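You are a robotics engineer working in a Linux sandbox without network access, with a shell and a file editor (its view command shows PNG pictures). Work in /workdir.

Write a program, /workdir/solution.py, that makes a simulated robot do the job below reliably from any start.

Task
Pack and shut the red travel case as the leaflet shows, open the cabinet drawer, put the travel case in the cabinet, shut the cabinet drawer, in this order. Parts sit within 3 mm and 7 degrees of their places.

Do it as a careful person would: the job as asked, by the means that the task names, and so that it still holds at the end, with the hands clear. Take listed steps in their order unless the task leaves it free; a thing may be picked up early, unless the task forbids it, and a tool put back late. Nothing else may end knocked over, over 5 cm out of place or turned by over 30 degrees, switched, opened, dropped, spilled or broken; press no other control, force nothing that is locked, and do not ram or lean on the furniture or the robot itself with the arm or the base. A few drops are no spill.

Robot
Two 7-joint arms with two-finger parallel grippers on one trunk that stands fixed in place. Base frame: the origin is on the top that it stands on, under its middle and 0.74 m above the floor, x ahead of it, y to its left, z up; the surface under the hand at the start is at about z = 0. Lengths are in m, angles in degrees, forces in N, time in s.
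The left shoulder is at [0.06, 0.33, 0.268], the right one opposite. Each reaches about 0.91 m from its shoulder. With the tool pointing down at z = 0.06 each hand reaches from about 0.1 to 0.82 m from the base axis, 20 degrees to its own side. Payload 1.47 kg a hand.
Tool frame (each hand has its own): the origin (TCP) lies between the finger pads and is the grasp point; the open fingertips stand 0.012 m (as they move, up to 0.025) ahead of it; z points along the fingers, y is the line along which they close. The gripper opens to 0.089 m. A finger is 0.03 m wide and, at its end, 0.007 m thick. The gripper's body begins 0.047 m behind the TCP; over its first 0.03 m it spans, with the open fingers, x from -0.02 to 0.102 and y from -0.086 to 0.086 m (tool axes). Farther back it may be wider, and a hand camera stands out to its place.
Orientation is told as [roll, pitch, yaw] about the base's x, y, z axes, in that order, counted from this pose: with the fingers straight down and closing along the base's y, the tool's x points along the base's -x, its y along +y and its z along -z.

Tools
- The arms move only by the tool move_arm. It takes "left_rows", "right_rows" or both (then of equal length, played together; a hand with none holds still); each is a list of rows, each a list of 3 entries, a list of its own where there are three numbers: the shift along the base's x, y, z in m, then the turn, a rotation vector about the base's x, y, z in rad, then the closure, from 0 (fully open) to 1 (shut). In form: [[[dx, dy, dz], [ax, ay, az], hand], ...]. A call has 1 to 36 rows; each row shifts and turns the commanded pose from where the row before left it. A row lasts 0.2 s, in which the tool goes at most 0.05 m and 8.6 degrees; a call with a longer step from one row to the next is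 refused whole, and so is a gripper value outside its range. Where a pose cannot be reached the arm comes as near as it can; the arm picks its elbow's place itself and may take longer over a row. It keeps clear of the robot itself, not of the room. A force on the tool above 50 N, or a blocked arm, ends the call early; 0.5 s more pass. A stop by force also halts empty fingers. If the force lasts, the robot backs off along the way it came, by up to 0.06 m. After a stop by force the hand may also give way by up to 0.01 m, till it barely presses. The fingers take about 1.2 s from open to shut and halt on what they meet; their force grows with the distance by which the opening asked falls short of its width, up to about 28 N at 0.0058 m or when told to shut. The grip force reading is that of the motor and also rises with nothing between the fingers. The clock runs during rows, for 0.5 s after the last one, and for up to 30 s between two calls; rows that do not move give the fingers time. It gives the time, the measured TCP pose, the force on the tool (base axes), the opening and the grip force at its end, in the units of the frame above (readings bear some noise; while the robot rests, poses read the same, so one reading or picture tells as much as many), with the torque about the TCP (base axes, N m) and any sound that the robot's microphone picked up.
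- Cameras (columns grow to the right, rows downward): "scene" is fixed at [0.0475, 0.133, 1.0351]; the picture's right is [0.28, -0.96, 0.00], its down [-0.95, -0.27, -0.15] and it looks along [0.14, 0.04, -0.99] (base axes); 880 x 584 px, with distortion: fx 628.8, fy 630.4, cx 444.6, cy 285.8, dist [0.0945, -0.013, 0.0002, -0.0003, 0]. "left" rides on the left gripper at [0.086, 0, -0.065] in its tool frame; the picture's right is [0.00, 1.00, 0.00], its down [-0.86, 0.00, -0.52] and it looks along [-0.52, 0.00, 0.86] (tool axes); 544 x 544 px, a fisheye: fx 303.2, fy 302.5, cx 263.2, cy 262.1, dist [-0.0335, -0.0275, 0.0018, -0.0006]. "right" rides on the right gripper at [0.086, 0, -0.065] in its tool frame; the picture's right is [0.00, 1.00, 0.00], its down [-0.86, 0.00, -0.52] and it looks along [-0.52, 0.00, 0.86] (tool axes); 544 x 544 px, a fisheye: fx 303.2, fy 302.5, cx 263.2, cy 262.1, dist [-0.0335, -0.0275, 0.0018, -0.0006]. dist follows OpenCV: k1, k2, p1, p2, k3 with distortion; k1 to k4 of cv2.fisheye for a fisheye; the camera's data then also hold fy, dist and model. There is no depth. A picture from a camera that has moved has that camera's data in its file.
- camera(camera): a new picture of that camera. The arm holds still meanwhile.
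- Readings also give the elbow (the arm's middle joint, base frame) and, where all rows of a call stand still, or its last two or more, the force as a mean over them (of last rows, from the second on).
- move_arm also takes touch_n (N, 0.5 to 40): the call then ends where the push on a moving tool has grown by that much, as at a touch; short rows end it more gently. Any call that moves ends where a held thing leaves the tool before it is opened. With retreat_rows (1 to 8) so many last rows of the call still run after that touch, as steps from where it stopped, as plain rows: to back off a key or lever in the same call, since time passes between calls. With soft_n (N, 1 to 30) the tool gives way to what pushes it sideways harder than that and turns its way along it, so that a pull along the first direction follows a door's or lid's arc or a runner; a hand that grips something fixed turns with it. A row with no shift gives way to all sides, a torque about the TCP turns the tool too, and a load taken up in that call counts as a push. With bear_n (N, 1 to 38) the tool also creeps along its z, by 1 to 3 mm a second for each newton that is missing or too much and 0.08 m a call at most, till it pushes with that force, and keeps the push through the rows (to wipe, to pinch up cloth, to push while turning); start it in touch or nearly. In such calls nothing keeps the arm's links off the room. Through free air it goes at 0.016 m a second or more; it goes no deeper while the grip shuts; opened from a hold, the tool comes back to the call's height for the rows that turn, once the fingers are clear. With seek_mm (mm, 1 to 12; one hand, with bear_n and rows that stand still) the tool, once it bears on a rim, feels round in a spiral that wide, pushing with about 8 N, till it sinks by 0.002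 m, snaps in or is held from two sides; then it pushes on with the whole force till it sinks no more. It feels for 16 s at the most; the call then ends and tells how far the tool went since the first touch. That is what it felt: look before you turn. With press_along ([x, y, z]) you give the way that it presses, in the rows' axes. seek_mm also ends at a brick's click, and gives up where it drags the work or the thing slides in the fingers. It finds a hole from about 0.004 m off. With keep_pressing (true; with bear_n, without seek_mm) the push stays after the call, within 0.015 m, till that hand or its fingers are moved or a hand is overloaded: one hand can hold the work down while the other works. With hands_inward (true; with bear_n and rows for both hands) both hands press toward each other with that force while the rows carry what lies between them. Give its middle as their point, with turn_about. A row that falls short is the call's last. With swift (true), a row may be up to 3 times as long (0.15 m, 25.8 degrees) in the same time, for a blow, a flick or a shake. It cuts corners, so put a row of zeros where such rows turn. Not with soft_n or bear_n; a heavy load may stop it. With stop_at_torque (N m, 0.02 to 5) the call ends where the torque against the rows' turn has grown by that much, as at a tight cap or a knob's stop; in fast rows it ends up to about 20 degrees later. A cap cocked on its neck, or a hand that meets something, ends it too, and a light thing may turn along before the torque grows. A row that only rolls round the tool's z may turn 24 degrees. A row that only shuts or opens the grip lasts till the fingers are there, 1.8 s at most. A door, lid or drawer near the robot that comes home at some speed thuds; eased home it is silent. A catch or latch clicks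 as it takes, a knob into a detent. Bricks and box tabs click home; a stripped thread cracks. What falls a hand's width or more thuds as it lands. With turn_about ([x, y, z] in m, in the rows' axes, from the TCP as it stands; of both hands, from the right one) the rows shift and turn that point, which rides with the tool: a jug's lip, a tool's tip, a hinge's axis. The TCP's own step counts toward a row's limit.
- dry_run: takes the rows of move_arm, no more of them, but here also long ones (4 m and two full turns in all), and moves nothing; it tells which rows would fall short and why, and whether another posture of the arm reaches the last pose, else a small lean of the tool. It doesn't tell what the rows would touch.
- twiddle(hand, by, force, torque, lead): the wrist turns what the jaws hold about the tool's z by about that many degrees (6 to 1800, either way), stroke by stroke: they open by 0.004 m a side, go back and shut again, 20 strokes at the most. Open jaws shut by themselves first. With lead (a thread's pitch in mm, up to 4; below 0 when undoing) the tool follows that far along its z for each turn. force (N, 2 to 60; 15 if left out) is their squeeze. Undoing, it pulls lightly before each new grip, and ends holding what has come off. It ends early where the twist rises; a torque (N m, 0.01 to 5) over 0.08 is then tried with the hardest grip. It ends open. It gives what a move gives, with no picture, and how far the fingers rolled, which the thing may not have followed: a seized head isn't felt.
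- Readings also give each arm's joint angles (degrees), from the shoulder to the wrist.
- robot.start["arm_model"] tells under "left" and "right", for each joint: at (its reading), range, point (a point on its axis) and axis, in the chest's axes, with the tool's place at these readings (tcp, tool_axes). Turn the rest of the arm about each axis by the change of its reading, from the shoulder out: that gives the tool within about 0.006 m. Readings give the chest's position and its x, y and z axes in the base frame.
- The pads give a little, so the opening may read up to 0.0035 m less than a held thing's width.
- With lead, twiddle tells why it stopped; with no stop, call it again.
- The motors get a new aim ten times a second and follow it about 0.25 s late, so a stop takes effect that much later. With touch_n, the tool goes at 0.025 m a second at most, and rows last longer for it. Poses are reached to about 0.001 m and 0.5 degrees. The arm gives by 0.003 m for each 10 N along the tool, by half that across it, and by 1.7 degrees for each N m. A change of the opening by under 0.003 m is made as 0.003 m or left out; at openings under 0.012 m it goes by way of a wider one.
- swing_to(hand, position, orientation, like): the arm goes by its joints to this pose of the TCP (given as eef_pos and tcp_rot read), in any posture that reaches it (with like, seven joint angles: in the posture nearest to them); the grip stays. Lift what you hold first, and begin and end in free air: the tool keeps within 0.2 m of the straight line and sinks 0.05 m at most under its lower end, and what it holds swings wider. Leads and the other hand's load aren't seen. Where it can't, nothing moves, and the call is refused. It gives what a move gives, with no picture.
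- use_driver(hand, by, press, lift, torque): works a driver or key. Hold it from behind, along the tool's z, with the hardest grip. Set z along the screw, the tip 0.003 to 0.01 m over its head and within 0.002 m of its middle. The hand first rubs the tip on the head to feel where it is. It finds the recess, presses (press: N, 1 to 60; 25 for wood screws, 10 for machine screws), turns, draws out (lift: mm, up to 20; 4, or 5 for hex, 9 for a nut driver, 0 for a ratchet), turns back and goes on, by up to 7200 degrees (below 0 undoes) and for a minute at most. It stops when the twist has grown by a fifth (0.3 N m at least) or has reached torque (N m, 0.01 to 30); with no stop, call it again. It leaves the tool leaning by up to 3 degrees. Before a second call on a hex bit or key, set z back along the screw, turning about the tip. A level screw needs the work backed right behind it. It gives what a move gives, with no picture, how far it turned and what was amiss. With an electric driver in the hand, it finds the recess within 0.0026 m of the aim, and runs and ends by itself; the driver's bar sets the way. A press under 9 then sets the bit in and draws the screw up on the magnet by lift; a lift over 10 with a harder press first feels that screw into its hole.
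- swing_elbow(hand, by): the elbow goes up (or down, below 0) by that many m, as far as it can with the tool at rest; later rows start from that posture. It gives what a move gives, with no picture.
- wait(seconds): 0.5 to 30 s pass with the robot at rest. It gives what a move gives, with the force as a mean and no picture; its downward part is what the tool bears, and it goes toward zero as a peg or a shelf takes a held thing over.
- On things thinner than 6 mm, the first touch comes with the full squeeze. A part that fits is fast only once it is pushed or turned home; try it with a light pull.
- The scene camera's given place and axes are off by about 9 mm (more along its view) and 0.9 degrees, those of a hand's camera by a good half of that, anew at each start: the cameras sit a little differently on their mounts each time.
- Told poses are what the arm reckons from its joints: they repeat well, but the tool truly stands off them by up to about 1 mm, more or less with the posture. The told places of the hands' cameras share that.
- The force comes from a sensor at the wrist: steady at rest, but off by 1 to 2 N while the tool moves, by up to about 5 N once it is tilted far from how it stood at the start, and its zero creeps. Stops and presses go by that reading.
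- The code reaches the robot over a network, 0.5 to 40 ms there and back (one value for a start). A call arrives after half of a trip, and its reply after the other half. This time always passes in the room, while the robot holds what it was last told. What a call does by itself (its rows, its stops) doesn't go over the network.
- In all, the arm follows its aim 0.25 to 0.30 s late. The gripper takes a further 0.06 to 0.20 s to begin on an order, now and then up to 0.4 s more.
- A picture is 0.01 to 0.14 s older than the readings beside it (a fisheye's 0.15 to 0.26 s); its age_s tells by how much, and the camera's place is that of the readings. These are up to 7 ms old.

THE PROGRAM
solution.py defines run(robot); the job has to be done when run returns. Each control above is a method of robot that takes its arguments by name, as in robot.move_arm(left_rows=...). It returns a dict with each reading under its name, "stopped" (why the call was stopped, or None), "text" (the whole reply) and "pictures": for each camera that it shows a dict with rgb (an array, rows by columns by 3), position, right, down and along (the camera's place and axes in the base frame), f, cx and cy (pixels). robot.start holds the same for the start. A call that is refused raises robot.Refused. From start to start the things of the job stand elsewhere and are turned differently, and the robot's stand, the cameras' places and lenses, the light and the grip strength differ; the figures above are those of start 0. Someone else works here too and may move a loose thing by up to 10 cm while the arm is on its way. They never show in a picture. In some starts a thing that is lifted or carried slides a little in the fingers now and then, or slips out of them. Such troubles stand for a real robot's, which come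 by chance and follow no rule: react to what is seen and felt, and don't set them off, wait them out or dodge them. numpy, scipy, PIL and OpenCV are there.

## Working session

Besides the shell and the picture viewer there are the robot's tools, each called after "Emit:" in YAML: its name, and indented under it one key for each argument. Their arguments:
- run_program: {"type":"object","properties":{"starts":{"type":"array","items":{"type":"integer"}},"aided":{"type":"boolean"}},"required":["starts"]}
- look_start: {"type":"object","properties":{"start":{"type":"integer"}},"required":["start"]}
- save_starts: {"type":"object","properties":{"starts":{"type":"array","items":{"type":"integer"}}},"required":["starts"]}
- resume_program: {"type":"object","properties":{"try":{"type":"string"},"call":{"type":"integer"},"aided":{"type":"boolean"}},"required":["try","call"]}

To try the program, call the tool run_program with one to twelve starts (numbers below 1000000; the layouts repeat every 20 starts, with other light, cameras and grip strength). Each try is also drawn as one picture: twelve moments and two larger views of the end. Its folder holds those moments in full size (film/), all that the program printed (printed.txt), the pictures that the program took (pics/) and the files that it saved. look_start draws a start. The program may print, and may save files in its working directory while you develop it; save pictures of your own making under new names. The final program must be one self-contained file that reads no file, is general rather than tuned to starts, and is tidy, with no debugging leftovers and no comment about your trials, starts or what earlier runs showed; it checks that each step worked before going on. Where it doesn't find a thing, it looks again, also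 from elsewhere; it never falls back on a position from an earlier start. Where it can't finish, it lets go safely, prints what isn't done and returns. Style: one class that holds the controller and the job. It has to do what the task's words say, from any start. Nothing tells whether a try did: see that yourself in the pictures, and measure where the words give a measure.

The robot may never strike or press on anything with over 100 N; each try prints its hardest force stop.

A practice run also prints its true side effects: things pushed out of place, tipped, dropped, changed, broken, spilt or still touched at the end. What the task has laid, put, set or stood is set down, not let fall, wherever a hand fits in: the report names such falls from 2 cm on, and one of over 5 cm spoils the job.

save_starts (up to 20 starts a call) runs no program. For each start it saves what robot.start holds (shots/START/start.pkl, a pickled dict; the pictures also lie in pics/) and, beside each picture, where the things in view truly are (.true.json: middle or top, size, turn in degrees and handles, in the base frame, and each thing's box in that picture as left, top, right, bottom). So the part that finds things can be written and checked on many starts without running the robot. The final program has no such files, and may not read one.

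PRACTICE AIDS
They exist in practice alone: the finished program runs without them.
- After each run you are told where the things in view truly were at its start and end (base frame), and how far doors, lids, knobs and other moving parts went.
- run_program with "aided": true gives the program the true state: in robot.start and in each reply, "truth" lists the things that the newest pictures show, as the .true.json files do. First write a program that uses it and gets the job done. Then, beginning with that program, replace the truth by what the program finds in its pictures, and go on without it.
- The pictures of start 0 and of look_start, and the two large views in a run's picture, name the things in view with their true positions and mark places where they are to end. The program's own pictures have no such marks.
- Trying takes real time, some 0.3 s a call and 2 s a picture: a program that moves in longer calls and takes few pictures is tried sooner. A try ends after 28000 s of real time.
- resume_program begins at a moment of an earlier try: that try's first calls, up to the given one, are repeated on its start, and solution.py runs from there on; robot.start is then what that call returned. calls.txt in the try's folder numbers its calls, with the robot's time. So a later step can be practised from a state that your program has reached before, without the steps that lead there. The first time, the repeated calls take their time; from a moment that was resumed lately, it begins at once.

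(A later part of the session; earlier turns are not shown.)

```bash
cd /workdir && sed -n 540,1044p dev/e_job.py
```

```text
        poses, flip = raised(poses, self.level), (poses[:, 3] - lie[2]).round()
        berths = at(self.things['rest'], x, tool.berth, 45, flip)
        cost = (3 * np.clip(above, -1, 6) ** 2 * np.sign(above) + abs(x - 5) / 3 - gap / 2 + abs(poses[:, 4]) / 2
                - np.minimum(room('right', berths, self.obstacles('rest')), 15))
        index = self.approach('right', np.stack([raised(poses, 25), poses], 1), ['case', 'rest'], cost)
        pose, x, flip = poses[index], x[index], flip[index]
        self.fingers('right', gap[index])
        self.trim('right')
        self.move('right', raised(pose, -1.5), 1.5, touch=2)
        self.lost.append(lie[:3])
        if self.fingers('right', 0) < .5 and above[index] > 0:
            return self.drag_free(tool, lie, boxes)
        self.pinch(tool, -x if flip else x, self.pose('right')[2] - self.level - lie[3])
        if lie[4] or pose[4] or lie[3] not in (0, RAIL_TOP):
            return self.put_on_table(x, flip)
        edgewise = self.edgewise(tool)
        self.put_on_rest(tool, x, flip)
        return edgewise

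    def drag_free(self, tool, lie, boxes):
        """Drag a stray tool sideways, away from what lies too close beside it for a finger."""
        self.release('right', 0)
        x, y = grid(np.linspace(-.4, .4, 9) * tool.length, range(4, 25, 2))
        side = min((1, -1), key=lambda side: ground(at(lie, x, side * y), boxes).mean())
        case = self.things['case']
        inside = np.r_[local(case, lie), wrap(lie[2] - case[2])]
        self.drag(tool._replace(floor=lie[3]), inside, *shifted(inside * [0, 0, 1], 0, 16 * side)[:2])

    def put_on_table(self, x, flip):
        """Lay the tool that is held at that x on a free spot nearby."""
        places = spots((-60, -90, -120))
        poses = at(places, x, 0, fingertip(0) + self.level, flip)
        free = np.minimum(clearance(footprint('shut case', places), self.things).min(-1),
                          room('right', poses, self.things))
        cost = np.linalg.norm(places[:, :2] - self.aim['right'][:2], axis=1) / 20 - np.minimum(free, 25)
        index = self.approach('right', np.stack([raised(poses, 30), poses], 1), cost=cost, pace=30)
        self.move('right', poses[index], 2, touch=6)
        self.release('right', self.gap('right') + 14)
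        self.lost.append(places[index])

    def turn_over(self, tool, quarters):
        """Turn the held tool about its length: the left hand takes it end on and spins it between
        the right hand's open fingers, a quarter turn at a time."""
        ends = np.array(self.load['right'])
        point = max(tool.grip[0] - 6, 21), 0, ends[0, 2] - (tool.width if self.edgewise(tool) else tool.height) / 2
        holds = grid(range(240, 361, 40), range(-160, 41, 40), (120, 170), (-75, -90, -105), [45], [0]).T
        takes = np.array([spindle(hold, point) for hold in holds])
        margins = np.minimum(room('left', takes, self.things).min(1), room('right', holds, self.things))
        index = self.approach('right', holds[:, None], cost=holds[:, 2] / 5 - np.minimum(margins, 55), pace=30)
        before, take, spun = takes[index]
        self.fingers('left', 24)
        self.approach('left', takes[index])
        self.move('left', take, 10)
        self.trim('left')
        ends[:, 2] = PINCH + tool.height / 2
        for _ in range(quarters):
            self.take_over('left', ends)
            self.move('left', spun)
            self.move('right', by(holds[index], [0, 0, PINCH - point[2]]))
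            self.take_over('right', ends)
            self.move('left', take)
        self.move('left', before, 15)
        self.park('left')

    def take_over(self, hand, load):
        if self.fingers(hand, 0) < .5:
            raise Setback(f'the {hand} hand missed the tool')
        self.load = {hand: load, OTHER[hand]: []}
        self.fingers(OTHER[hand], 24)

    def put_on_rest(self, tool, x, flip=0):
        """Lay the tool that is held at that x in its berth."""
        pose = at(self.things['rest'], x, tool.berth, RAIL_TOP + self.level + self.load['right'][0][2], flip)
        self.approach('right', [raised(pose, 20), pose], ['rest'], pace=30)
        self.move('right', raised(pose, -1), 3, touch=2)
        self.release('right', self.gap('right') + 12)

    def tip_in_hand(self, view, tool):
        """The underside of the held tool's tip, in the tool frame."""
        pose, depth = self.pose('right'), self.load['right'][0][2]
        held = np.r_[pose[:2], pose[3]]
        place, score = match([on_red(view)], tool.name, shifted(held, -tool.grip[0]), (8, 2), 0, pose[2] - depth)
        if score < .2 or self.gap('right') < max(tool.width - 4, .8):
            raise Setback(f'the {tool.name} is not in the hand as it should be')
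        x, y = local(held, shifted(place, -tool.length / 2))
        return np.array([-x, y, depth])

    def lay(self, tool):
        """Slide the tip of the held tool into its loop and let it lie on the case's floor."""
        self.approach('right', at(self.things['case'], 68, -28.8, 64), pace=35)
        known, view = self.things['case'], self.picture('right')
        if self.follow_case(view) is not view or remoteness(self.things['case'], known) > 10:
            raise Setback('the case has been moved')
        tip, case, floor = self.tip_in_hand(view, tool), self.things['case'], tool.floor + self.level
        depth, first, last, skew = tool.feed

        def tip_at(inside, z, pitch=first, yaw=.7 * skew):
            return by(at(case, LOOP_MOUTH - inside, tool.lane, z, yaw, pitch), tip)

        if self.move('right', tip_at(-3, floor + 4), 10, touch=6):
            raise Setback(f'the {tool.name} met something on the way down')
        place, score = match([self.picture('right')], 'case', case, 25, 10)
        if score < .2 or remoteness(place, case) > 12:
            raise Setback('the case has been moved')
        self.laid.add(tool.name)
        self.trim('right')
        if self.move('right', tip_at(-3, floor - 1), 1, touch=1.5):
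            floor += max(self.aim['right'][2] - tip_at(-3, floor + .5)[2], 0)  # the tip may have sagged
        if self.move('right', [tip_at(min(depth, 14), floor - .5), tip_at(depth, floor - .3, last, skew)], 2, touch=5):
            self.move('right', raised(self.aim['right'], .5))
        self.release('right', max(12, tool.width + 3.5))

    def lie_of(self, tool):
        """Look where a tool lies in or near its lane, in the case's frame."""
        lane = shifted(self.things['case'], -5, tool.lane)
        view = self.follow_case(self.look('right', [*lane[:2], 10], 150))
        case = self.things['case']
        lining = at(case, *grid(np.linspace(-66, 66, 5), np.sign(tool.lane) * np.array([4, 53.5]), [RIM]))
        loop = at(case, *grid((-27.5, -16), tool.lane + np.array([-9, 9]), (tool.floor, tool.floor + tool.height + 2)))
        inside = masked(on_red(view), covered(view, lining[:, :3]) * (1 - covered(view, loop[:, :3])))
        place, score = match([inside], tool.name, shifted(case, 0, tool.lane), (34, 5), 10, tool.floor)
        if score < .2 or over_loop(view, case, tool):
            self.laid.remove(tool.name)
            self.lost.append(lane)
            raise Setback(f'the {tool.name} is not in its lane')
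        return np.r_[local(case, place), wrap(place[2] - case[2])]

    def push_home(self, tool):
        """Push a laid tool through its loop till it is seen to be in its place. The pushes aim
        a little short, since a tool is hard to bring back."""
        goal, before = LOOP_X + tool.heel[0], np.inf
        for count in range(10):
            lie = self.lie_of(tool)
            left, skewed = lie[0] - LOOP_X, abs(lie[2]) > 4.6
            if left < 1.1 + .15 * count and np.hypot(left, lie[1] - tool.lane) < 1.85 + .07 * count and not skewed:
                return
            if abs(left) < 6 and (count and left < 0 or abs(before - left) < 2):
                goal -= left - .7
            before = left
            (tip_x, tip_y, _), (heel_x, heel_y, _) = shifted(lie, np.array([-tool.length / 2, tool.heel[0]]))
            if tip_x > LOOP_MOUTH - 2 and abs(tip_y - tool.lane) > 3:
                self.drag(tool, lie, 2 if heel_x < 50 else 0, tool.lane - tip_y)
            elif left < 3 * skewed or heel_x > 58:
                self.drag(tool, lie, 1.5 + 3 * skewed - left if left < 3 else -15, tool.lane - heel_y)
            else:
                self.push(tool, lie, goal)
        raise Setback(f'the {tool.name} does not go into its place')

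    @contextmanager
    def case_held(self, forward):
        """Have the left hand bear on the case: on its front rims against a forward push, else
        on the floor behind them, between the lanes."""
        over = holder(self.things['case'], -72 if forward else -49.5, 25)
        away = by(over, [0, 0, 45])
        self.fingers('left', 58 if forward else 34)
        self.approach('left', [away, over], ['case'])
        self.move('left', over, 15)
        if not self.move('left', raised(over, -19), 1.5, touch=3):
            raise Setback('the left hand missed the case')
        self.move('left', raised(self.aim['left'], -3))
        yield
        self.move('left', [over, away], 12)
        self.park('left')

    def push(self, tool, lie, goal):
        """Push a tool's rear end to a goal with the back of a finger, steering it onto the middle
        of its lane. A rear end close to the wall is started with the other finger outside the wall."""
        heel_x, heel_y, _ = shifted(lie, tool.heel[0])
        gap, goal = (0, goal) if heel_x < 50 else (24, 42)
        start = heel_x + min(((53.4 if gap == 0 else 60.4) - heel_x) / 2, 5)
        steer = np.clip(1.45 * (tool.lane - heel_y), -9, 9)
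        y = np.sign(tool.lane) * np.clip(abs(tool.lane) - 4, 21 + abs(steer) / 2, 36 - abs(steer) / 2)
        z = tool.floor + tool.heel[1] + self.level + fingertip(gap)
        xs = np.array([start, start, heel_x, (heel_x + 3 * goal) / 4, goal]) + FINGER + gap / 2
        plans = np.array([at(self.things['case'], xs, y + steer * np.array([-.5, -.5, -.5, .5, .5]),
                             z + np.array([15, 0, 0, 0, 0]), yaw) for yaw in (-90, 90)])
        plan = plans[self.approach('right', plans, ['case'])]
        ahead = unit(plan[2] - plan[1])
        self.fingers('right', gap)
        with self.case_held(True):
            case, _ = fit(self.picture('right'), 'case', self.things['case']) or (self.things['case'], None)
            plan[:, :2] += (shifted(case, heel_x, y) - shifted(self.things['case'], heel_x, y))[:2]
            self.things['case'] = case
            self.move('right', plan[0], 5)
            self.trim('right')
            for _ in range(4):
                if not self.move('right', plan[1], 2, touch=2):
                    break
                plan[2:, 2] = self.aim['right'][2] + .4
                if plan[2, 2] < z + tool.height + .5:
                    break
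                plan[1] += 1.2 * ahead
                plan[2:, 2] = z
                self.move('right', [raised(self.aim['right'], 2), raised(plan[1], 11)], 4)
            self.move('right', plan[2:], 2, touch=8)
            back = self.aim['right'] - 2 * ahead
            self.move('right', [back, raised(back, 25)], 12)

    def drag(self, tool, lie, way, aside):
        """Slide a tool along its lane and across it, with an edge of the fingertips pressed on its back."""
        x, y, _ = shifted(lie, np.clip(55 - lie[0], 0, tool.heel[0] - 5))
        path = np.array([x, y, tool.floor + tool.height + self.level]) + [[0, 0, 15], [0, 0, 0], [way, aside, 0]]
        turn, lean = grid((0, 20, -20, 35, -35), (25, 15))[..., None]
        plans = by(at(self.things['case'], *path.T, 180 + turn, -lean), [14, 0, fingertip(0)])
        plan = plans[self.approach('right', plans, ['case'], (abs(turn) / 5 - lean / 2)[:, 0])]
        self.fingers('right', 0)
        with self.case_held(way < 0):
            self.trim('right')
            plan[1:, 2] = self.touch_down('right', plan[1]) - 5
            self.move('right', plan[1], 2)
            self.shove('right', plan[2])
            self.move('right', raised(self.aim['right'], np.array([6, 25])), 8)

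    def check_packing(self):
        """Look at each tool once more, and see to any that has shifted since it was packed."""
        self.park('left')
        for tool in TOOLS:
            x, y, yaw = self.lie_of(tool) if tool.name in self.laid else np.full(3, np.inf)
            if np.hypot(x - LOOP_X, y - tool.lane) > 2.5 or abs(yaw) > 6:
                self.pack(tool)
        self.lost.clear()

    # --------------------------------------------------------------------------------- the lid

    def shut_case(self):
        """Swing the lid over and press it home, till the case is seen and felt to be shut."""
        hand = 'right'
        for _ in range(4):
            seen = self.sight_case(hand)
            if seen == 'case':
                if self.lost or self.swung:
                    self.check_packing()
                hand = self.make_room_for_lid()
                self.raise_lid(hand)
            elif seen and self.press_lid(hand):
                return
            self.lower_lid(hand)
        raise Setback('the lid does not shut')

    def sight_case(self, hand):
        """Look at the case and keep it under the name of the state that it is seen in. Gives that
        name, or None if it looks neither open nor shut, as when its lid stands."""
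        self.park(OTHER[hand])
        state = 'case' if 'case' in self.things else 'shut case'
        hinge = shifted(self.things[state], 0, HALF * (state == 'shut case'))
        for span, reach in ((220, 60), (340, 170)):
            view = self.look(hand, at(hinge, 0, -15, 10)[:3], span)
            for name, place in (('case', hinge), ('shut case', shifted(hinge, 0, -HALF))):
                place = self.recognise(view, name, place, reach)
                if place is not None:
                    self.things = {**self.obstacles('case', 'shut case'), name: place}
                    return name
        if state == 'case':
            raise Setback('the case is not to be seen')

    def make_room_for_lid(self):
        """Move the case unless a hand has good room to swing its lid, and that has not failed there
        again and again. Gives the hand that is to do it."""
        others, case = self.obstacles('case'), self.things['case']
        cases = np.vstack([case, spots(range(-180, 180, 15))])
        free = np.minimum(clearance(footprint('case', cases), others).min(-1) - 10,
                          np.max([room('right', hinge_grip(cases, 38, flip), others) for flip in (0, 180)], 0))
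        free[0] = np.inf
        worth = np.minimum([lid_room(hand, cases, others) for hand in SIDE], np.minimum(free, 22))
        worth -= remoteness(cases, case) / 30 + sum(5 * (remoteness(cases, place) < 40) for place in self.swung)
        worth[:, 0] += 5
        for side, index in zip(*np.unravel_index(np.argsort(-worth, None)[:8], worth.shape)):
            hand, arcs = list(SIDE)[side], lid_arcs(cases[index], 6)
            self.park(OTHER[hand])
            self.untwist(hand)
            if any(self.route(hand, arc[0], arc) for arc in arcs[arc_room(hand, arcs, others) > 0]):
                if index:
                    self.park('left')
                    self.move_case(cases[index])
                return hand
        raise Setback('there is no room to swing the lid')

    def raise_lid(self, hand):
        """Pinch the lid's end wall and swing it up till it stands. The hand turns before it leans,
        since both at once would fling the elbow aside."""
        self.park(OTHER[hand])
        self.locate(hand, 'case')
        case = self.things['case']
        self.swung.append(case)
        arcs = lid_arcs(case, 6)
        arc = arcs[self.approach(hand, arcs, ['case'], -np.minimum(arc_room(hand, arcs, self.obstacles('case')), 22))]
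        self.fingers(hand, 13)
        self.approach(hand, arc[1:], ['case'])
        self.grasp(hand, arc[2], 13, 2.5, .5)
        self.things = {**self.obstacles('case'), 'shut case': shifted(case, 0, -HALF)}
        self.move(hand, arc[3:-2], 5, touch=10)
        self.fingers(hand, 13)
        self.move(hand, withdrawal(self.aim[hand], 18), 12)

    def lower_lid(self, hand):
        """With a finger on either side of the standing lid's edge, tip it over and ease it down."""
        hinge = shifted(self.things['shut case'], 0, HALF)
        starts = at(hinge, 35, -3, 62, np.array([0, 180]))
        flip = 180 * self.approach(hand, np.stack([raised(starts, 50), starts], 1), ['shut case'])
        self.fingers(hand, 80)
        if self.move(hand, starts[flip // 180], 6, touch=3):
            raise Setback('the fingers met the lid on the way down')
        self.fingers(hand, 45)
        for ajar in (78, 66, 54, 44, 36, 30, 25, 21):
            pose, self.opening[hand] = astride(hinge, ajar, flip)
            self.move(hand, pose, 4)
        aside = raised(self.aim[hand], 0)
        aside[:2] = shifted(np.r_[aside[:2], hinge[2]], 0, -5)[:2]
        self.move(hand, [aside, raised(aside, 50)], 4)

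    def press_lid(self, hand):
        """Press on the lid near its clasp, and tell whether it lies as low as a shut lid does."""
        self.fingers(hand, 0)
        poses = at(self.things['shut case'], 0, -8, SHUT_HEIGHT + fingertip(0), np.arange(0, 360, 90))
        pose = poses[self.approach(hand, np.stack([raised(poses, 60), poses], 1), ['shut case'])]
        shut = not self.move(hand, raised(pose, 4), 5, touch=3) and self.move(hand, raised(pose, -5), 1.5, touch=3)
        if shut:
            self.move(hand, raised(self.aim[hand], -3), 1.5)
        self.move(hand, raised(pose, 60), 15)
        return shut

    # ----------------------------------------------------------------------------- the cabinet

    def out(self):
        return -local(self.things['cabinet'], self.things['drawer'])[1]

    def read_drawer(self, hand):
        """Look where the cabinet stands and how far its drawer is out."""
        self.make_way(hand)
        for span, reach in ((290, 30), (350, 120), (250, 120)):
            view = self.look(hand, at(self.things['cabinet'], 0, -85 - self.out() / 2, 44)[:3], span)
            state = 'cabinet' if self.out() > 30 else 'shut cabinet'
            cabinet = self.recognise(view, state, self.things['cabinet'], reach)
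            if cabinet is not None:
                for part, y, out, play, least in (('drawer', -88, 78, 62, .45), ('knob', -109.5, 8, 10, .25)):
                    place, score = match([view], part, shifted(cabinet, 0, y - out), (0, play), 0)
                    if score > least:
                        out = np.clip(y - local(cabinet, place)[1], 0, DRAWER_TRAVEL)
                        self.things.update(cabinet=cabinet, drawer=shifted(cabinet, 0, -out))
                        return
        raise Setback('the drawer is not to be seen')

    def nudge_cabinet(self):
        """If the robot is in the drawer's way, slide the cabinet a little by the shut drawer's knob."""
        aside, back = grid(range(-44, 45, 4), range(0, 41, 4))
        home = self.homes.setdefault('cabinet', self.things['cabinet'])
        for _ in range(2):
            cabinet = self.things['cabinet']
            places = nudged(cabinet, aside, back)
            middle, knob = (np.linalg.norm((at(places, 0, y) - at(home, 0, y))[:, :2], axis=1) for y in (0, -110))
            free = clearance(footprint('cabinet', places), self.obstacles('cabinet', 'drawer'), ()).min(-1)
            reaching = [body_room(hand, berth_in_drawer(places, DRAWER_TRAVEL), DRAWER_FLOOR, {}) for hand in SIDE]
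            worth = np.minimum(drawer_room(places).min(-1), 8) + np.minimum(np.max(reaching, 0), 50) / 8
            best = np.argmax(worth - np.hypot(aside, back) / 15 - 100 * ((middle > 38) | (knob > 47) | (free < 5)))
            if drawer_room(cabinet).min() < 3 and (aside[best] or back[best]):
                self.read_drawer(self.stroke(0, aside[best], back[best]))

    def clear_drawers_way(self):
        """Have the shut case lie clear of the drawer, where a hand that reaches into it can take it."""
        self.read_drawer('left')
        self.nudge_cabinet()
        cabinet = self.things['cabinet']
        out = drawer_limit(cabinet)
        others = {**self.obstacles('shut case'), 'drawer': shifted(cabinet, 0, -out)}
        places = np.vstack([self.things['shut case'], spots(range(-90, 90, 30))])
        reaching = [np.minimum(body_room(hand, places, 0, others),
                               body_room(hand, berth_in_drawer(cabinet, out), DRAWER_FLOOR, {})) for hand in SIDE]
        free = np.minimum(np.max(reaching, 0), clearance(footprint('shut case', places), others).min(-1) - 15)
        if free[0] < 8:
            now = self.obstacles('shut case')
            carrying = np.array([body_room(hand, places, 0, now) for hand in SIDE])
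            carrying = np.minimum(carrying, carrying[:, :1])
            best = np.argmax(np.minimum(np.minimum(free, carrying.max(0)), 20)
                             - np.linalg.norm(places[:, :2] - places[0, :2], axis=1) / 40)
            hand = list(SIDE)[carrying[:, best].argmax()]
            self.put(hand, self.sight_shut_case(hand), places[best], 0, 15)
            self.sight_shut_case(hand)

    def slide_drawer(self, opening):
        """Pull the drawer out as far as it comes, or push it home; with a new grip where room ends."""
        hand, before = 'left', -np.inf
        for _ in range(5):
            self.read_drawer(hand)
            goal = drawer_limit(self.things['cabinet']) if opening else 0
            at_stop = abs(self.out() - before) < 2 and (self.out() > 100 if opening else self.out() < 5)
            if abs(self.out() - goal) < 2.5 or at_stop:
                return
            before, hand = self.out(), self.stroke(goal)
        raise Setback('the drawer does not go all the way')

    def stroke(self, goal, aside=0., back=0.):
        """Slide the drawer toward a goal with one grip, or nudge the cabinet so far. Gives the hand."""
        cabinet, start = self.things['cabinet'], self.out()
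        inward, nudge = at(cabinet, 0, 1) - at(cabinet), at(cabinet, aside, back) - at(cabinet)
        for hand, poses, gap, width, out in drawer_strokes(cabinet, start, goal, self.obstacles('drawer'))[:30]:
            self.make_way(hand)
            self.untwist(hand)
            if self.travel(hand, withdrawal(poses[0], 45)[0], [*poses, *withdrawal(poses[-1] + nudge, 45)]):
                self.grasp(hand, poses[0], gap, width)
                end = self.aim[hand] + (start - out) * inward
                cabinet = nudged(cabinet, aside, back)
                self.things.update(cabinet=cabinet, drawer=shifted(cabinet, 0, -out))
                if nudge.any():
                    self.shove(hand, end + nudge)
                elif not self.move(hand, end - np.clip(start - out, -6, 6) * inward, 5, touch=7):
                    self.move(hand, end + {0: 4, DRAWER_TRAVEL: -2}.get(out, 0) * inward, 1, touch=4)
                self.fingers(hand, gap)
                self.move(hand, withdrawal(self.aim[hand], 45), 15)
                return hand
        raise Setback('no hand reaches the drawer')

    def sight_shut_case(self, hand):
        """Look at the shut case and give the height of its underside; after a fall, feel for that."""
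        self.park(OTHER[hand])
        base = DRAWER_FLOOR * (distance(at(self.things['shut case']), 'drawer', self.things['drawer']) < 0)
        self.locate(hand, 'shut case', 200, base)
        if self.lost:
            print('The shut case has fallen; the tools in it cannot be checked again.')
            self.fingers(hand, 0)
            poses = at(self.things['shut case'], 0, 0, 105 + fingertip(0), np.arange(0, 360, 45))
            self.move(hand, raised(poses[self.approach(hand, poses[:, None])], -82), 3, touch=2)
            base = max(self.pose(hand)[2] - fingertip(0) - SHUT_HEIGHT, 0)
            self.move(hand, raised(self.aim[hand], 60), 15)
            self.locate(hand, 'shut case', 200, base)
        return base

    def put(self, hand, base, goal, floor, height):
        """Take the shut case across its width, and set it down on a floor from that height."""
        flip, turn, pitch = grid((0, 180), (0, 180), BODY_PITCHES)
        here = body_grip(self.things['shut case'], base, flip, pitch)
        there = body_grip(goal, floor, flip + turn, pitch)
        ending = np.minimum(room(hand, there, {} if floor else self.obstacles('shut case')), 25)
        swing = np.array([abs(winding(hand, a) - winding(hand, b))[0] for a, b in zip(here, there)])
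        above, gap, but = (35, 75, ['shut case']) if base < 5 else (60, 66, ['shut case', 'drawer'])
        index = self.approach(hand, np.stack([raised(here, above), here], 1), but, pitch / 10 + swing / 30 - ending)
        self.grasp(hand, here[index], gap, 56)
        self.lost.clear()
        self.carry(hand, 'shut case', goal + [0, 0, turn[index]], there[index], height)
        self.release(hand, 63, height + 30)

    def stow_case(self):
        """Set the shut case down in the open drawer, and see that it lies there."""
        berth = berth_in_drawer(self.things['cabinet'], self.out())
        margins = {hand: min(body_room(hand, self.things['shut case'], 0, self.obstacles('shut case')),
                             body_room(hand, berth, DRAWER_FLOOR, {})) for hand in SIDE}
        hand = max(SIDE, key=lambda hand: margins[hand] - 10 * self.balked.count(hand))
        self.read_drawer(hand)
        for _ in range(3):
            base = self.sight_shut_case(hand)
            x, y = local(self.things['drawer'], footprint('shut case', self.things['shut case']))
            if abs(base - DRAWER_FLOOR) < 6 and abs(x).max() < 110 and y.min() > -80:
                del self.things['shut case']
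                return
            self.put(hand, base, berth_in_drawer(self.things['cabinet'], self.out()), DRAWER_FLOOR, 53)
        raise Setback('the case does not lie in the drawer')

    # --------------------------------------------------------------------------------- the job

    def tidy_up(self):
        """Slide the rest back to where it stood, and take the hands away."""
        self.park('left')
        if 'rest' in self.homes:
            self.drag_rest(self.homes['rest'])
        self.park('right')

    def steps(self):
        return [('find the things', self.survey),
                ("calibrate the right hand's camera", partial(self.calibrate, 'right')),
                ('make room to work', self.arrange),
                ('feel the height of the case', self.feel_level),
                ("calibrate the left hand's camera", partial(self.calibrate, 'left')),
                *[(f'pack the {tool.name}', partial(self.pack, tool)) for tool in TOOLS],
                ('check the packing', self.check_packing),
                ('shut the case', self.shut_case),
                ("clear the drawer's way", self.clear_drawers_way),
                ('open the drawer', partial(self.slide_drawer, True)),
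                ('put the case in the drawer', self.stow_case),
                ('shut the drawer', partial(self.slide_drawer, False)),
                ('tidy up', self.tidy_up)]

    def recover(self, afresh):
        """Let go after a setback and, to start afresh, bring both arms into a plain posture."""
        swings = [partial(self.swing_up, hand, 370, 330 * SIDE[hand]) for hand in SIDE if afresh]
        for action in [self.let_go, *swings]:
            with suppress(Setback, self.robot.Refused):
                action()

    def run(self):
        steps = self.steps()
        for index, (name, step) in enumerate(steps):
            for attempt in range(8):
                try:
                    step()
                    break
                except (Setback, self.robot.Refused, LookupError, ValueError) as setback:
                    print(f'{name}: {setback}')
                    self.recover(attempt % 2)
            else:
                print('Not done: ' + ', '.join(name for name, _ in steps[index:]))
                return
        print('Done.')


def run(robot):
    Job(robot).run()
```

```bash
cd /workdir && cat dev/c_vis.py && cat dev/shim.py dev/mk.sh dev/rs.py dev/rs2.py dev/lg.sh
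```

```text
# ------------------------------------------------------------------------------------- vision

def colours(rgb):
    """How much each pixel has of the colours of the things, balanced on the grey table."""
    image = cv2.GaussianBlur(rgb.astype(np.float32), (0, 0), .7) + 1
    darkest, brightest = image.min(2), image.max(2)
    grey = (darkest > .62 * brightest) & (darkest > 60)
    red, green, blue = np.moveaxis(image / (np.median(image[grey], 0) if grey.any() else 150), 2, 0)
    warm, yellow = np.log(red / green), np.log(green / blue)
    brass = ramp(yellow, .6, .9) * ramp(warm, .55, .4)
    return {'green': green,
            'warm': ramp(warm, .1, .25),
            'red': ramp(warm, .3, .6) * ramp(yellow, .35, .15),
            'pink': ramp(warm, .08, .3) * ramp(yellow, .35, .15),
            'orange': ramp(warm, .3, .55) * ramp(yellow, .12, .35),
            'brass': brass,
            'golden': ramp(yellow - warm, .15, .4),
            'brown': ramp(warm + yellow, 0, .1) * ramp(warm, .6, .45) * ramp(green, .65, .5),
            'blue': ramp(yellow, -.15, -.35),
            'black': ramp(warm, .6, .3) * ramp(green, .55, .4),
            'lit': ramp(np.maximum(green, blue), .15, .3),
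            'light': np.maximum(ramp(np.maximum(green, blue), .3, .55), brass)}


def make_view(picture, pose, gap, mount):
    """A hand's picture with its colours and the part of it that the gripper leaves free."""
    frame = Rotation.from_matrix([picture['right'], picture['down'], picture['along']]).as_matrix()
    view = {**picture, **colours(picture['rgb']), 'origin': 1000 * np.array(picture['position']),
            'frame': frame, 'mount': mount}
    rows, columns = np.indices(picture['rgb'].shape[:2])
    view['seen'] = np.float32((np.hypot(columns - picture['cx'], rows - picture['cy']) < 295) & (rows < 440))
    tip, inner = fingertip(gap) + 3, gap / 2 - 2 if gap > 15 else -2  # a narrow gap lies in deep shade
    section = [(inner, tip), (inner + 13, tip), (inner + 22, tip - 35), (85, -47), (inner, -47)]
    for side in (1, -1):
        finger = [[x, side * y, z] for x in (-17, 17) for y, z in section]
        view['seen'] *= 1 - covered(view, pose[:3] + finger @ axes(pose).T)
    return view


def covered(view, corners):
    """The pixels that a body with these corners covers."""
    return cv2.fillConvexPoly(0 * view['seen'], cv2.convexHull(np.int32(project(view, corners))), 1)


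def masked(view, keep):
    return {**view, 'seen': view['seen'] * keep}


def on_red(view):
    """A view in which whatever is neither the case's lining nor dark counts as a tool's colour."""
    return {**view, **dict.fromkeys(('light', 'blue'), view['lit'] * (1 - view['red']))}


def project(view, points):
    """Fisheye pixels of points; the view's mount corrects the camera's told place and axes."""
    turn = Rotation.from_rotvec(np.radians(view['mount'][3:])).as_matrix()
    x, y, z = np.moveaxis(((points - view['origin']) @ view['frame'].T - view['mount'][:3]) @ turn, -1, 0)
    radius = np.hypot(x, y) + 1e-9
    angle = np.minimum(np.arctan2(radius, z), 1.3)
    scale = angle * np.polyval([*view['dist'][::-1], 1], angle ** 2) / radius
    return np.stack([view['f'] * x * scale + view['cx'], view['fy'] * y * scale + view['cy']], -1)


def top_view(views, colour, points):
    """The mean colour at a grid of points, and which of them any view shows."""
    total = count = 0
    for view in views:
        pixels = project(view, points).astype(np.float32)
        seen = cv2.remap(view['seen'], pixels, None, cv2.INTER_LINEAR)
        total = total + seen * cv2.remap(view[colour].astype(np.float32), pixels, None, cv2.INTER_LINEAR)
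        count = count + seen
    return total / np.maximum(count, 1), np.minimum(count, 1)


def stencils(polygons, rim, cell, radius):
    """Weights over the inside of polygons and over a rim round them."""
    inside = np.zeros((8 * radius + 4,) * 2, np.uint8)
    cv2.fillPoly(inside, [np.int32(np.round(16 * (4 * (p / cell + radius) + 1.5))) for p in polygons], 1, shift=4)
    near = cv2.distanceTransform(1 - inside, cv2.DIST_L2, 5) <= 4 * rim / cell
    masks = [cv2.resize(np.float32(mask), None, fx=.25, fy=.25, interpolation=cv2.INTER_AREA)
             for mask in (inside, near & (inside == 0))]
    return [mask / max(mask.sum(), 1) for mask in masks]


def search(views, layers, centre, reach, yaws, cell, base):
    """The place on a grid round a centre at which the layers of a pattern fit best, and its score."""
    radius = int(max(np.linalg.norm(np.vstack(layer.polygons), axis=1).max() + layer.rim
                     for layer in layers) / cell) + 2
    far_x, far_y = np.broadcast_to(np.int32(np.divide(reach, cell)), 2)
    y, x = cell * np.mgrid[-far_y - radius:far_y + radius + 1, -far_x - radius:far_x + radius + 1]
    parts = []
    for colour, height, polygons, weight, rim in layers:
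        image, seen = top_view(views, colour, at(centre, x, y, base + height)[..., :3])
        if colour == 'light':  # a light tool can't be told from the bare table behind it
            telling = 1 - cv2.morphologyEx(image, cv2.MORPH_OPEN, np.ones((int(8 / cell) * 2 + 1,) * 2))
            image, seen = image * telling, seen * telling
        inside, around = stencils(polygons, rim, cell, radius)
        if rim:
            parts += [(2 * image - seen, weight * inside), (image, -weight * around)]
        else:
            parts += [(image, weight * inside)]
    scores = []
    for yaw in yaws:
        turn = cv2.getRotationMatrix2D((radius, radius), -float(yaw), 1)
        scores.append(sum(cv2.matchTemplate(image, cv2.warpAffine(weights, turn, weights.shape), cv2.TM_CCORR)
                          for image, weights in parts))
    k, row, column = np.unravel_index(np.argmax(scores), np.shape(scores))
    return shifted(centre, cell * (column - far_x), cell * (row - far_y), yaws[k]), scores[k][row, column]


def match(views, name, centre, reach, spread, base=0.):
    """Where a thing is within a reach and a spread of yaw from a place, and how well it fits (up to 1)."""
    cell, layers = PATTERNS[name]
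    place, _ = search(views, layers, centre, reach, np.arange(-spread, spread + 1, 5), 4 * cell, base)
    for _ in range(2):
        rough = place
        place, score = search(views, layers, rough, 6 * cell, np.arange(-5, 5.1, .5) if spread else [0], cell, base)
        if abs(np.array(local(rough, place))).max() < 5.5 * cell:
            break
    return place, score


def silhouette(view, stations, place):
    """Pixels and pixel normals of a thing's outline as the camera sees it."""
    x, y, nx, ny, low, high = stations.T
    foot, top, along, outside = project(view, np.array([
        at(place, x, y, low), at(place, x, y, high), at(place, x - ny, y + nx, high),
        at(place, x + nx, y + ny, high)])[..., :3])
    normals = unit((along - top)[:, ::-1] * [-1, 1])
    normals *= np.sign(dot(outside - top, normals))[:, None]
    return np.where((dot(foot - top, normals) > 0)[:, None], foot, top), normals


def trace(view, name, place, span):
    """The edges that a view shows within a span of pixels from a thing's outline."""
    colour, stations = EDGES[name]
    pixels, normals = silhouette(view, stations, place)
    offsets = np.arange(-span, span + .1, .25)
    lines = (pixels[:, None] + offsets[:, None] * normals[:, None]).T[::-1]
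    fall = -4 * gaussian_filter1d(map_coordinates(view[colour], lines, order=1), 2, axis=0, order=1)
    best = fall.argmax(0)
    clear = (map_coordinates(view['seen'], lines, order=1).min(0) > .9) & (fall.max(0) > .05)
    clear &= (best > 0) & (best < len(offsets) - 1)
    return stations[clear], (pixels + offsets[best, None] * normals)[clear], normals[clear]


def solve(views, traces, place, mount, freedom, scale):
    """The place and, as far as it is free, the camera's mount that fit traced edges; and the misfit."""
    def misfits(values):
        trial = mount + freedom * values[3:] * [5, 5, 5, .5, .5, .5]
        return np.concatenate([dot(silhouette({**view, 'mount': trial}, stations, place + values[:3])[0] - marks,
                                   normals) for view, (stations, marks, normals) in zip(views, traces)]
                              + [values * np.r_[.01, .01, .01, np.full(6, .3)]])

    result = least_squares(misfits, np.zeros(9), loss='cauchy', f_scale=scale, max_nfev=10 * len(views))
    return (place + result.x[:3], mount + freedom * result.x[3:] * [5, 5, 5, .5, .5, .5],
            np.median(abs(result.fun)))


def fit(view, name, place, freedom=0):
    """Refine a place on a thing's edges. Gives it with the traced edges, or None if they don't fit."""
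    mount = view['mount']
    for span in (12, 6, 3, 2):
        edges = trace({**view, 'mount': mount}, name, place, span)
        if len(edges[0]) < 20:
            return None
        place, mount, misfit = solve([view], [edges], place, mount, freedom, max(.5, span / 5))
    return (place, edges) if misfit < .8 else None


def portrait(view, tool, places):
    """The shades on a tool that lies on the rest, and how far its blue reaches if it is blue."""
    x, y = grid(np.arange(-tool.length / 2 - 2, tool.length / 2 + 6, .5), np.linspace(-.6, .6, 5))
    points = at(places[..., None, :], x, y * np.interp(x, *np.array(tool.profile).T), RAIL_TOP + 2)
    pixels = project(view, points[..., :3]).T[::-1]
    green, blue = (map_coordinates(view[colour], pixels, order=1).T for colour in ('green', 'blue'))
    return np.stack([np.log(green) * (abs(x) < tool.length / 2 - 3), blue], -1)


def unlikeness(view, tool, place, first):
    """How much a tool differs from its first portrait, at the best small shift from a place."""
    places = shifted(place, *grid(np.arange(-3, 3.1, .25), np.arange(-.8, .9, .2), np.arange(-1, 1.1, .5)))
    return np.sqrt(((portrait(view, tool, places) - first) ** 2).sum(-1).mean(-1)).min()


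def over_loop(view, case, tool):
    """Whether a tool lies on top of its dark loop instead of under it."""
    x, y = np.meshgrid(LOOP_X + np.arange(-2.5, 3), tool.lane + np.arange(-1, 2))
    return top_view([view], 'light', at(case, x, y, tool.floor + tool.height)[..., :3])[0].mean() > .45


def hidden(view, place, x0, x1, y0, y1, low, high):
    """The pixels that a box covers."""
    corners, mask = rectangle(x0, x1, y0, y1), 0 * view['seen']
    x, y = np.linspace(corners, np.roll(corners, -1, 0), 12).T.reshape(2, -1)
    for z in np.linspace(low, high, 4):
        cv2.fillPoly(mask, [np.int32(project(view, at(place, x, y, z)[:, :3]).round())], 1)
    return mask


def oddities(view, case, rest, known):
    """A view in which 'light' is whatever belongs neither to the table, the case or the rest, nor
    to the known boxes. On the bare table, steel shows only by its edges."""
    board, inner = (hidden(view, rest, -x, x, -60 - x, 60 + x, 0, 6) for x in (43, 37))
    shell = hidden(view, case, -72, 72, -60, 60, 0, RIM)
    lining = sum(hidden(view, case, -65, 65, 5.5 * side, 52 * side, RIM, RIM) for side in (1, -1))
    free = view['seen'] * (1 - np.max([hidden(view, *box) for box in known], 0))
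    table = free * (1 - board) * (1 - shell)
    image = np.log(view['rgb'] + 8.)
    detail = abs(cv2.GaussianBlur(image, (0, 0), 1.2) - cv2.GaussianBlur(image, (0, 0), 2.5)).max(2)
    grain = np.median(detail[table > 0])
    edges = np.float32(cv2.erode(table, np.ones((5, 5))) * ramp(detail, 2 * grain + .002, 3 * grain + .01))
    disc = partial(cv2.getStructuringElement, cv2.MORPH_ELLIPSE)
    light = table * cv2.erode(cv2.dilate(edges, disc((15, 15))), disc((21, 21)))
    light += inner * np.maximum(view['brass'], view['light'] * (1 - view['brown'])) + lining * (1 - view['red'])
    return {**view, 'seen': free * np.minimum(table + inner + lining, 1), 'light': light}


def find_stray(views, tool, centre, reach, boxes, things):
    """The best fit of a tool to the oddities round a place, as (x, y, yaw, z, rise), and its score."""
    across, heights = np.arange(-reach - 45, reach + 46), np.arange(2, 33, 2)
    points = np.stack(np.meshgrid(centre[0] + across, centre[1] + across, heights, indexing='ij'), -1)
    evidence = 0
    for view in views:
        odd, seen = top_view([view], 'light', points.reshape(len(across), -1, 3))
        evidence += (odd - .3 * seen).reshape(points.shape[:3]) / len(views)
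    evidence[clearance(points[..., 0, :], things) < 30] = -1
    x = np.linspace(-.47, .47, 16) * tool.length
    half, ends = np.interp(x, *np.array(tool.profile).T), tool.length / 2 + np.array([4, 8])
    inside = np.r_[x, x], np.r_[half, -half] / 2
    outside = np.r_[x, x, ends, ends, -ends, -ends], np.r_[half + 3, -half - 3, np.zeros(8)]

    def evidence_at(lies, x, y):
        samples = at(lies[:, None], x / np.hypot(1, lies[:, 4:]), y, lies[:, 3:4] + x * lies[:, 4:] + tool.height / 2)
        return map_coordinates(evidence, ((samples[..., :3] - points[0, 0, 0]) / [1, 1, 2]).T, order=1, mode='nearest')

    chance = np.random.default_rng(0)
    odds = np.maximum(evidence.ravel(), 1e-3) ** 2
    places = np.c_[chance.choice(points.reshape(-1, 3), 20000, p=odds / odds.sum())[:, :2],
                   chance.uniform([centre[2] - 90, -10], [centre[2] + 90, 10], (20000, 2))]
    for spread in np.geomspace(4, .4, 7):
        lies = np.c_[places[:, :3], *settled(places, tool.length, boxes)]
        scores = evidence_at(lies, *inside).mean(0) - evidence_at(lies, *outside).clip(0).mean(0)
        best = places[np.argsort(-scores)[:100]]
        places = np.vstack([best, best.repeat(30, 0) + chance.normal(0, spread, (3000, 4))])
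        places[:, 3] = np.clip(places[:, 3], -10, 10)
    return lies[scores.argmax()], scores.max()



import re, pickle, time as _time, traceback
JOINTS = False
np.set_printoptions(precision=1, suppress=True, linewidth=200)
_match, _solve, _fit = match, solve, fit
def match(views, name, centre, reach, spread, base=0.):
    r = _match(views, name, centre, reach, spread, base)
    print('    match', name, r[0], 'd', np.r_[local(np.asarray(centre), r[0]), r[0][2] - centre[2]], '%.2f' % r[1])
    if 'n' in views[-1]:
        with open('marks.txt', 'a') as f: f.write(repr((views[-1]['n'], name, r[0].tolist(), float(base), float(r[1]), views[-1]['mount'].tolist())) + '\n')
    return r
def solve(views, *a):
    r = _solve(views, *a)
    if len(views) > 1: print('    solve', r[0], r[1].round(2).tolist(), '%.2f' % r[2])
    return r
def fit(view, name, place, freedom=0):
    r = _fit(view, name, place, freedom)
    print('    fit', name, r and (r[0], len(r[1][0])))
    return r
_stray = find_stray
def find_stray(views, tool, centre, reach, *a):
    r = _stray(views, tool, centre, reach, *a); print('    stray', reach, r[0], '%.2f' % r[1]); return r
_unl = unlikeness
def unlikeness(*a):
    r = _unl(*a); print('   unlike %.3f' % r); return r
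class Counting:
    def __init__(s, r): s.r = r; s.n = 0; s.start = s.last = r.start; s.Refused = r.Refused
    def __getattr__(s, k):
        def f(**a):
            s.n += 1
            try: r = getattr(s.r, k)(**a)
            except s.Refused as e: print('    REFUSED', k, str(e)[:200]); raise
            if k == 'dry_run' and 'short' in r['text']: print('    DRY', r['text'].replace('\n', ' ')[:700])
            if k == 'swing_to': print('    swing', a['hand'], np.int32(s.last[a['hand'] + '_joint angles']), np.int32(r[a['hand'] + '_joint angles']), r['stopped'] or '')
            if 'left_joint angles' in r: s.last = r
            return r
        return f
RESUME = None
class Dbg(Job):
    n = first = 0
    def truth(self, reply):
        t = reply.get('truth')
        if t:
            moved = []
            for x in (t['things'] if isinstance(t, dict) else t):
                o = self.T.get(x['name']); self.T[x['name']] = x
                if o and 'centre' in x and 'elastic' not in x['name'] and 'lid' not in x['name']:
                    d = 1000 * (np.array(x['centre']) - o['centre']); a = wrap(x.get('yaw', 0) - o.get('yaw', 0))
                    if np.linalg.norm(d) > 3 or abs(a) > 3: moved.append('%s %s %d' % (x['name'].split()[-1][:4] + x['name'][0], np.int32(d.round()), a))
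            if moved: print('    MOVED', '; '.join(moved))
    def picture(self, hand):
        self.readings = self.robot.wait(seconds=.6)
        reply = self.robot.camera(camera=hand); self.truth(reply)
        p = reply['pictures'][hand]; Dbg.n += 1
        v = make_view(p, self.pose(hand), self.gap(hand), self.mount[hand]); v['n'] = Dbg.n
        pickle.dump(({k: x for k, x in p.items() if k != 'rgb'}, cv2.imencode('.jpg', p['rgb'], [1, 97, cv2.IMWRITE_JPEG_SAMPLING_FACTOR, cv2.IMWRITE_JPEG_SAMPLING_FACTOR_444])[1], self.pose(hand), self.gap(hand), self.mount[hand], dict(self.things), dict(self.T)), open('v%03d.pkl' % Dbg.n, 'wb'))
        print('  pic', Dbg.n, hand, self.pose(hand), 'j', np.int32(self.readings[hand + '_joint angles']), 't=%.0f' % self.readings['time'])
        return v
    def move(self, hand, poses, pace=45., touch=None):
        try: r = super().move(hand, poses, pace, touch)
        except Setback:
            print('    FAILED', hand, self.pose(hand), 'to', np.atleast_2d(poses)[-1], 'j', np.int32(self.readings[hand + '_joint angles']), re.findall(r'[^\n]*short by[^\n]*', self.readings['text'])[:1]); raise
        if JOINTS: print('    j', hand, self.pose(hand), np.int32(self.readings[hand + '_joint angles']))
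        snd = [l for l in self.readings['text'].split('\n') if 'sound' in l or 'thud' in l or 'click' in l]
        if touch or snd or False:
            c = self.things.get('case', self.things.get('shut case')); p = self.pose(hand)
            print('    touch', hand, r, p, 'off', p[:3] - np.atleast_2d(poses)[-1][:3], 'F', np.array(self.readings[hand + '_ft_force']), 'gap %.1f' % self.gap(hand), snd or '', str(self.readings['stopped'])[:60] if r and VERB else '')
        return r
    def lie_of(self, tool):
        r = super().lie_of(tool)
        T = {k: v for k, v in self.T.items()}
        t = [v for k, v in T.items() if k.endswith(tool.name)]; c = T.get('travel case')
        if t and c:
            g = lambda v: np.r_[1000 * np.array(v['centre'][:2]), v['yaw']]
            try: h = shifted(g(c), 0, 29.3); print('    true lie', np.r_[local(h, g(t[0])), wrap(g(t[0])[2] - h[2])])
            except Exception as e: print('    ', t, e)
        return r
    def tr(self, tool):
        for k, v in self.T.items():
            if k.endswith(tool.name): print('   TRUE', tool.name, 1000 * np.array(v['centre']), v['yaw'], 'tilt', v.get('tilt'))
    def inspect(self, tool, least):
        r = super().inspect(tool, least); self.tr(tool); return r
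    def find(self, tool):
        r = super().find(tool); self.tr(tool); return r
    def reaches(self, hand, poses):
        r = super().reaches(hand, poses)
        if not r: print('    dry run fails', hand, poses[0], poses[-1])
        return r
    def fingers(self, hand, gap):
        was = self.opening[hand]; r = super().fingers(hand, gap)
        if gap == 0 and was != 0: print('    closed', hand, self.pose(hand), 'gap %.1f' % r, 'grip', self.readings[hand + '_grasp_force'], 'F', np.array(self.readings[hand + '_ft_force']), 'j', np.int32(self.readings[hand + '_joint angles']))
        return r
    def run(self):
        self.T = {}; self.robot = Counting(self.robot)
        if RESUME:
            self.robot.n, self.first, state = RESUME; self.__dict__.update(pickle.loads(state))
            self.__dict__.setdefault('swung', []); self.__dict__.setdefault('balked', [])
            if getattr(self, 'home', None) is not None: self.homes['rest'] = self.home
        for name in SHOW:
            def wrapped(*a, _f=getattr(self, name), _n=name):
                r = _f(*a); print('  ' + _n, getattr(a[-1], 'name', '') if a else '', r); return r
            setattr(self, name, wrapped)
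        super().run()
    def steps(self):
        def wrap_step(index, name, step):
            def f():
                state = {k: v for k, v in self.__dict__.items() if k not in ['robot', 'readings', 'T', 'first'] + SHOW}
                with open('states.txt', 'a') as o: o.write(repr((self.robot.n, index, pickle.dumps(state))) + '\n')
                print('==', index, name, 'call', self.robot.n, 't=%.0f' % self.readings['time'], 'real %.0f' % (_time.time() - T0)); step()
                if name.startswith('feel'): print('  level', self.level)
            return name, f
        return [wrap_step(i, *s) for i, s in enumerate(super().steps())][self.first:STOP]
SHOW = ['find', 'retrieve', 'drag', 'plan_table', 'tip_in_hand', 'lie_of', 'sight_case', 'make_room_for_lid', 'press_lid', 'stroke', 'sight_shut_case']
def run(robot):
    global T0; T0 = _time.time()
    import sys, io
    log = open('log.txt', 'w'); out = sys.stdout
    class Tee:
        line = ''
        def write(s, t):
            log.write(t); log.flush(); s.line += t
            if s.line.endswith('\n'):
                if not s.line.startswith((' ', '==')): out.write(s.line)
                s.line = ''
        def flush(s): pass
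    sys.stdout = Tee()
    try: Dbg(robot).run()
    finally: sys.stdout = out
#!/bin/sh
# mk.sh final | mk.sh [STOP] [extra.py]
cd /workdir; cat dev/a_head.py dev/b_geo.py dev/c_vis.py dev/d_plan.py dev/e_job.py > dev/main.py
if [ "$1" = final ]; then cp dev/main.py solution.py; else (cat dev/main.py dev/shim.py; echo "STOP = ${1:-99}; VERB = True"; [ -n "$2" ] && cat $2) > solution.py; fi
python -c "import ast;ast.parse(open('solution.py').read())"
# rs.py RUN STEP [STOP] [nth]: build solution.py to resume RUN at the start of STEP; prints try name and call
import sys,glob,os
a=sys.argv[1].split('_'); run=glob.glob('/workdir/runs/%03d_start%s'%(int(a[0]),a[1] if len(a)>1 else '*'))[0]
st=[eval(l) for l in open(run+'/states.txt')]; st=[s for s in st if s[1]==int(sys.argv[2])][int(sys.argv[4]) if len(sys.argv)>4 else 0]
open('/tmp/res.py','w').write('RESUME = %r\n'%(st,)+(open('/workdir/dev/extra.py').read() if os.path.exists('/workdir/dev/extra.py') else ''))
os.system('/workdir/dev/mk.sh %s /tmp/res.py'%(sys.argv[3] if len(sys.argv)>3 else 99)); print(os.path.basename(run),st[0])
# rs2.py RUN_START STEP nth CALL STOP: resume at CALL with the state saved at the nth start of STEP
import sys,glob,os
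a=sys.argv[1].split('_'); run=glob.glob('/workdir/runs/%03d_start%s'%(int(a[0]),a[1]))[0]
st=[eval(l) for l in open(run+'/states.txt')]; st=[s for s in st if s[1]==int(sys.argv[2])][int(sys.argv[3])]
st=(int(sys.argv[4]),)+st[1:]
open('/tmp/res.py','w').write('RESUME = %r\n'%(st,)+'''
_r=Dbg.steps
def steps(self):
    self.aim={h:self.pose(h) for h in SIDE}; self.opening={h:round(self.gap(h)) for h in SIDE}; return _r(self)
Dbg.steps=steps
'''+(open('/workdir/dev/extra.py').read() if os.path.exists('/workdir/dev/extra.py') else ''))
os.system('/workdir/dev/mk.sh %s /tmp/res.py'%sys.argv[5]); print(os.path.basename(run),st[0])
#!/bin/sh
# lg.sh RUN[_START] [pattern] [width]: compact log
case $1 in *_*) d=/workdir/runs/$(printf %03d ${1%_*})_start${1#*_};; *) d=$(ls -d /workdir/runs/$(printf %03d $1)_*);; esac
grep -E "${2:-.}" $d/log.txt | sed -e 's/stopped in row.*//' -e 's/  */ /g' -e 's/\[ /[/g' -e 's/ \]/]/g' -e 's/touch //' -e 's/ right/ R/; s/ left/ L/; s/False/-/; s/True/HIT/' | cut -c1-${3:-130}
```

```bash
cd /workdir && ls runs | tail -15 && ls runs/100_start204 runs/100_start204/film && cat runs/100_start204/printed.txt && wc -l runs/100_start204/calls.txt && sed -n 1,400p runs/100_start204/calls.txt | tail -150 | cut -c1-200
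```

```text
097_start156
098_start147
099_start141
100_start200
100_start201
100_start202
100_start203
100_start204
100_start205
100_start206
100_start207
100_start208
100_start209
100_start210
100_start211
runs/100_start204:
calls.txt
film
film.png
pics
printed.txt
solution.py

runs/100_start204/film:
00_0s.png
01_28s.png
02_53s.png
03_70s.png
04_92s.png
05_120s.png
06_159s.png
07_206s.png
08_256s.png
09_304s.png
10_381s.png
11_455s.png
pack the cuticle pusher: the left arm stopped: out of reach
pack the cuticle pusher: the left arm stopped: out of reach
pack the cuticle pusher: the left arm stopped: out of reach
pack the cuticle pusher: the left arm stopped: out of reach
pack the cuticle pusher: the left arm stopped: out of reach
pack the cuticle pusher: the left arm stopped: out of reach
pack the cuticle pusher: the left arm stopped: out of reach
pack the cuticle pusher: the left arm stopped: out of reach
Not done: pack the cuticle pusher, pack the ear pick, pack the nail file, pack the fingernail clipper, pack the toenail clipper, pack the tweezers, check the packing, shut the case, clear the drawer's way, open the drawer, put the case in the drawer, shut the drawer, tidy up
290 runs/100_start204/calls.txt
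141 211.7 s move_arm
142 211.8 s dry_run
143 213.4 s move_arm
144 214.5 s wait
145 214.5 s camera
146 215.2 s dry_run
147 218.7 s move_arm
148 220.0 s move_arm
149 221.4 s move_arm
150 222.1 s move_arm
151 223.9 s swing_to
152 224.1 s dry_run
153 229.4 s move_arm
154 230.2 s move_arm
155 232.1 s move_arm
156 233.3 s move_arm
157 235.2 s move_arm
158 235.4 s dry_run
159 240.2 s move_arm
160 240.9 s move_arm
161 241.1 s dry_run
162 243.1 s move_arm
163 244.2 s wait
164 244.2 s camera
165 244.9 s dry_run
166 246.5 s move_arm
167 247.4 s move_arm
168 247.6 s dry_run
169 253.2 s move_arm
170 254.0 s move_arm
171 255.9 s move_arm
172 257.1 s move_arm
173 259.0 s move_arm
174 260.4 s move_arm
175 262.9 s swing_to
176 264.4 s move_arm
177 266.9 s swing_to
178 267.1 s dry_run
179 270.8 s move_arm
180 271.1 s dry_run
181 276.9 s move_arm
182 277.7 s move_arm
183 278.8 s wait
184 278.8 s camera
185 280.4 s move_arm
186 282.7 s swing_to
187 282.8 s dry_run
188 286.2 s move_arm
189 287.1 s move_arm
190 287.3 s dry_run
191 292.8 s move_arm
192 293.5 s move_arm
193 294.2 s move_arm
194 296.2 s move_arm
195 297.3 s move_arm
196 299.3 s move_arm
197 299.5 s dry_run
198 304.2 s move_arm
199 304.4 s dry_run
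200 306.4 s move_arm
201 307.5 s wait
202 307.5 s camera
203 308.0 s dry_run
204 309.6 s move_arm
205 310.7 s move_arm
206 310.9 s dry_run
207 316.5 s move_arm
208 317.2 s move_arm
209 319.3 s move_arm
210 320.2 s move_arm
211 322.2 s move_arm
212 323.5 s move_arm
213 326.0 s swing_to
214 327.6 s move_arm
215 329.6 s swing_to
216 329.8 s dry_run
217 333.5 s move_arm
218 334.0 s dry_run
219 339.0 s move_arm
220 340.1 s wait
221 340.1 s camera
222 341.6 s move_arm
223 343.9 s swing_to
224 344.0 s dry_run
225 347.4 s move_arm
226 348.3 s move_arm
227 348.4 s dry_run
228 354.1 s move_arm
229 354.8 s move_arm
230 356.8 s move_arm
231 357.9 s move_arm
232 359.9 s move_arm
233 360.0 s dry_run
234 364.8 s move_arm
235 365.5 s move_arm
236 365.7 s dry_run
237 367.7 s move_arm
238 368.8 s wait
239 368.8 s camera
240 369.5 s dry_run
241 371.1 s move_arm
242 372.2 s move_arm
243 372.4 s dry_run
244 378.0 s move_arm
245 378.8 s move_arm
246 380.7 s move_arm
247 381.9 s move_arm
248 383.8 s move_arm
249 385.1 s move_arm
250 387.6 s swing_to
251 389.2 s move_arm
252 391.4 s swing_to
253 391.6 s dry_run
254 395.4 s move_arm
255 395.6 s dry_run
256 400.6 s move_arm
257 401.7 s wait
258 401.8 s camera
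259 403.3 s move_arm
260 405.6 s swing_to
261 405.7 s dry_run
262 409.1 s move_arm
263 410.0 s move_arm
264 410.2 s dry_run
265 416.3 s move_arm
266 417.1 s move_arm
267 419.0 s move_arm
268 420.2 s move_arm
269 422.1 s move_arm
270 422.3 s dry_run
271 427.0 s move_arm
272 427.2 s dry_run
273 429.2 s move_arm
274 430.3 s wait
275 430.3 s camera
276 430.9 s dry_run
277 432.6 s move_arm
278 433.6 s move_arm
279 434.3 s move_arm
280 436.0 s swing_to
281 436.2 s dry_run
282 441.4 s move_arm
283 442.1 s move_arm
284 444.1 s move_arm
285 445.2 s move_arm
286 447.1 s move_arm
287 448.5 s move_arm
288 451.0 s swing_to
289 452.5 s move_arm
290 454.8 s swing_to
```

```bash
cd /workdir && rm -f dev/extra.py && cp solution.py /tmp/final100.py && dev/mk.sh 7 && echo ok
```

```text
ok
```

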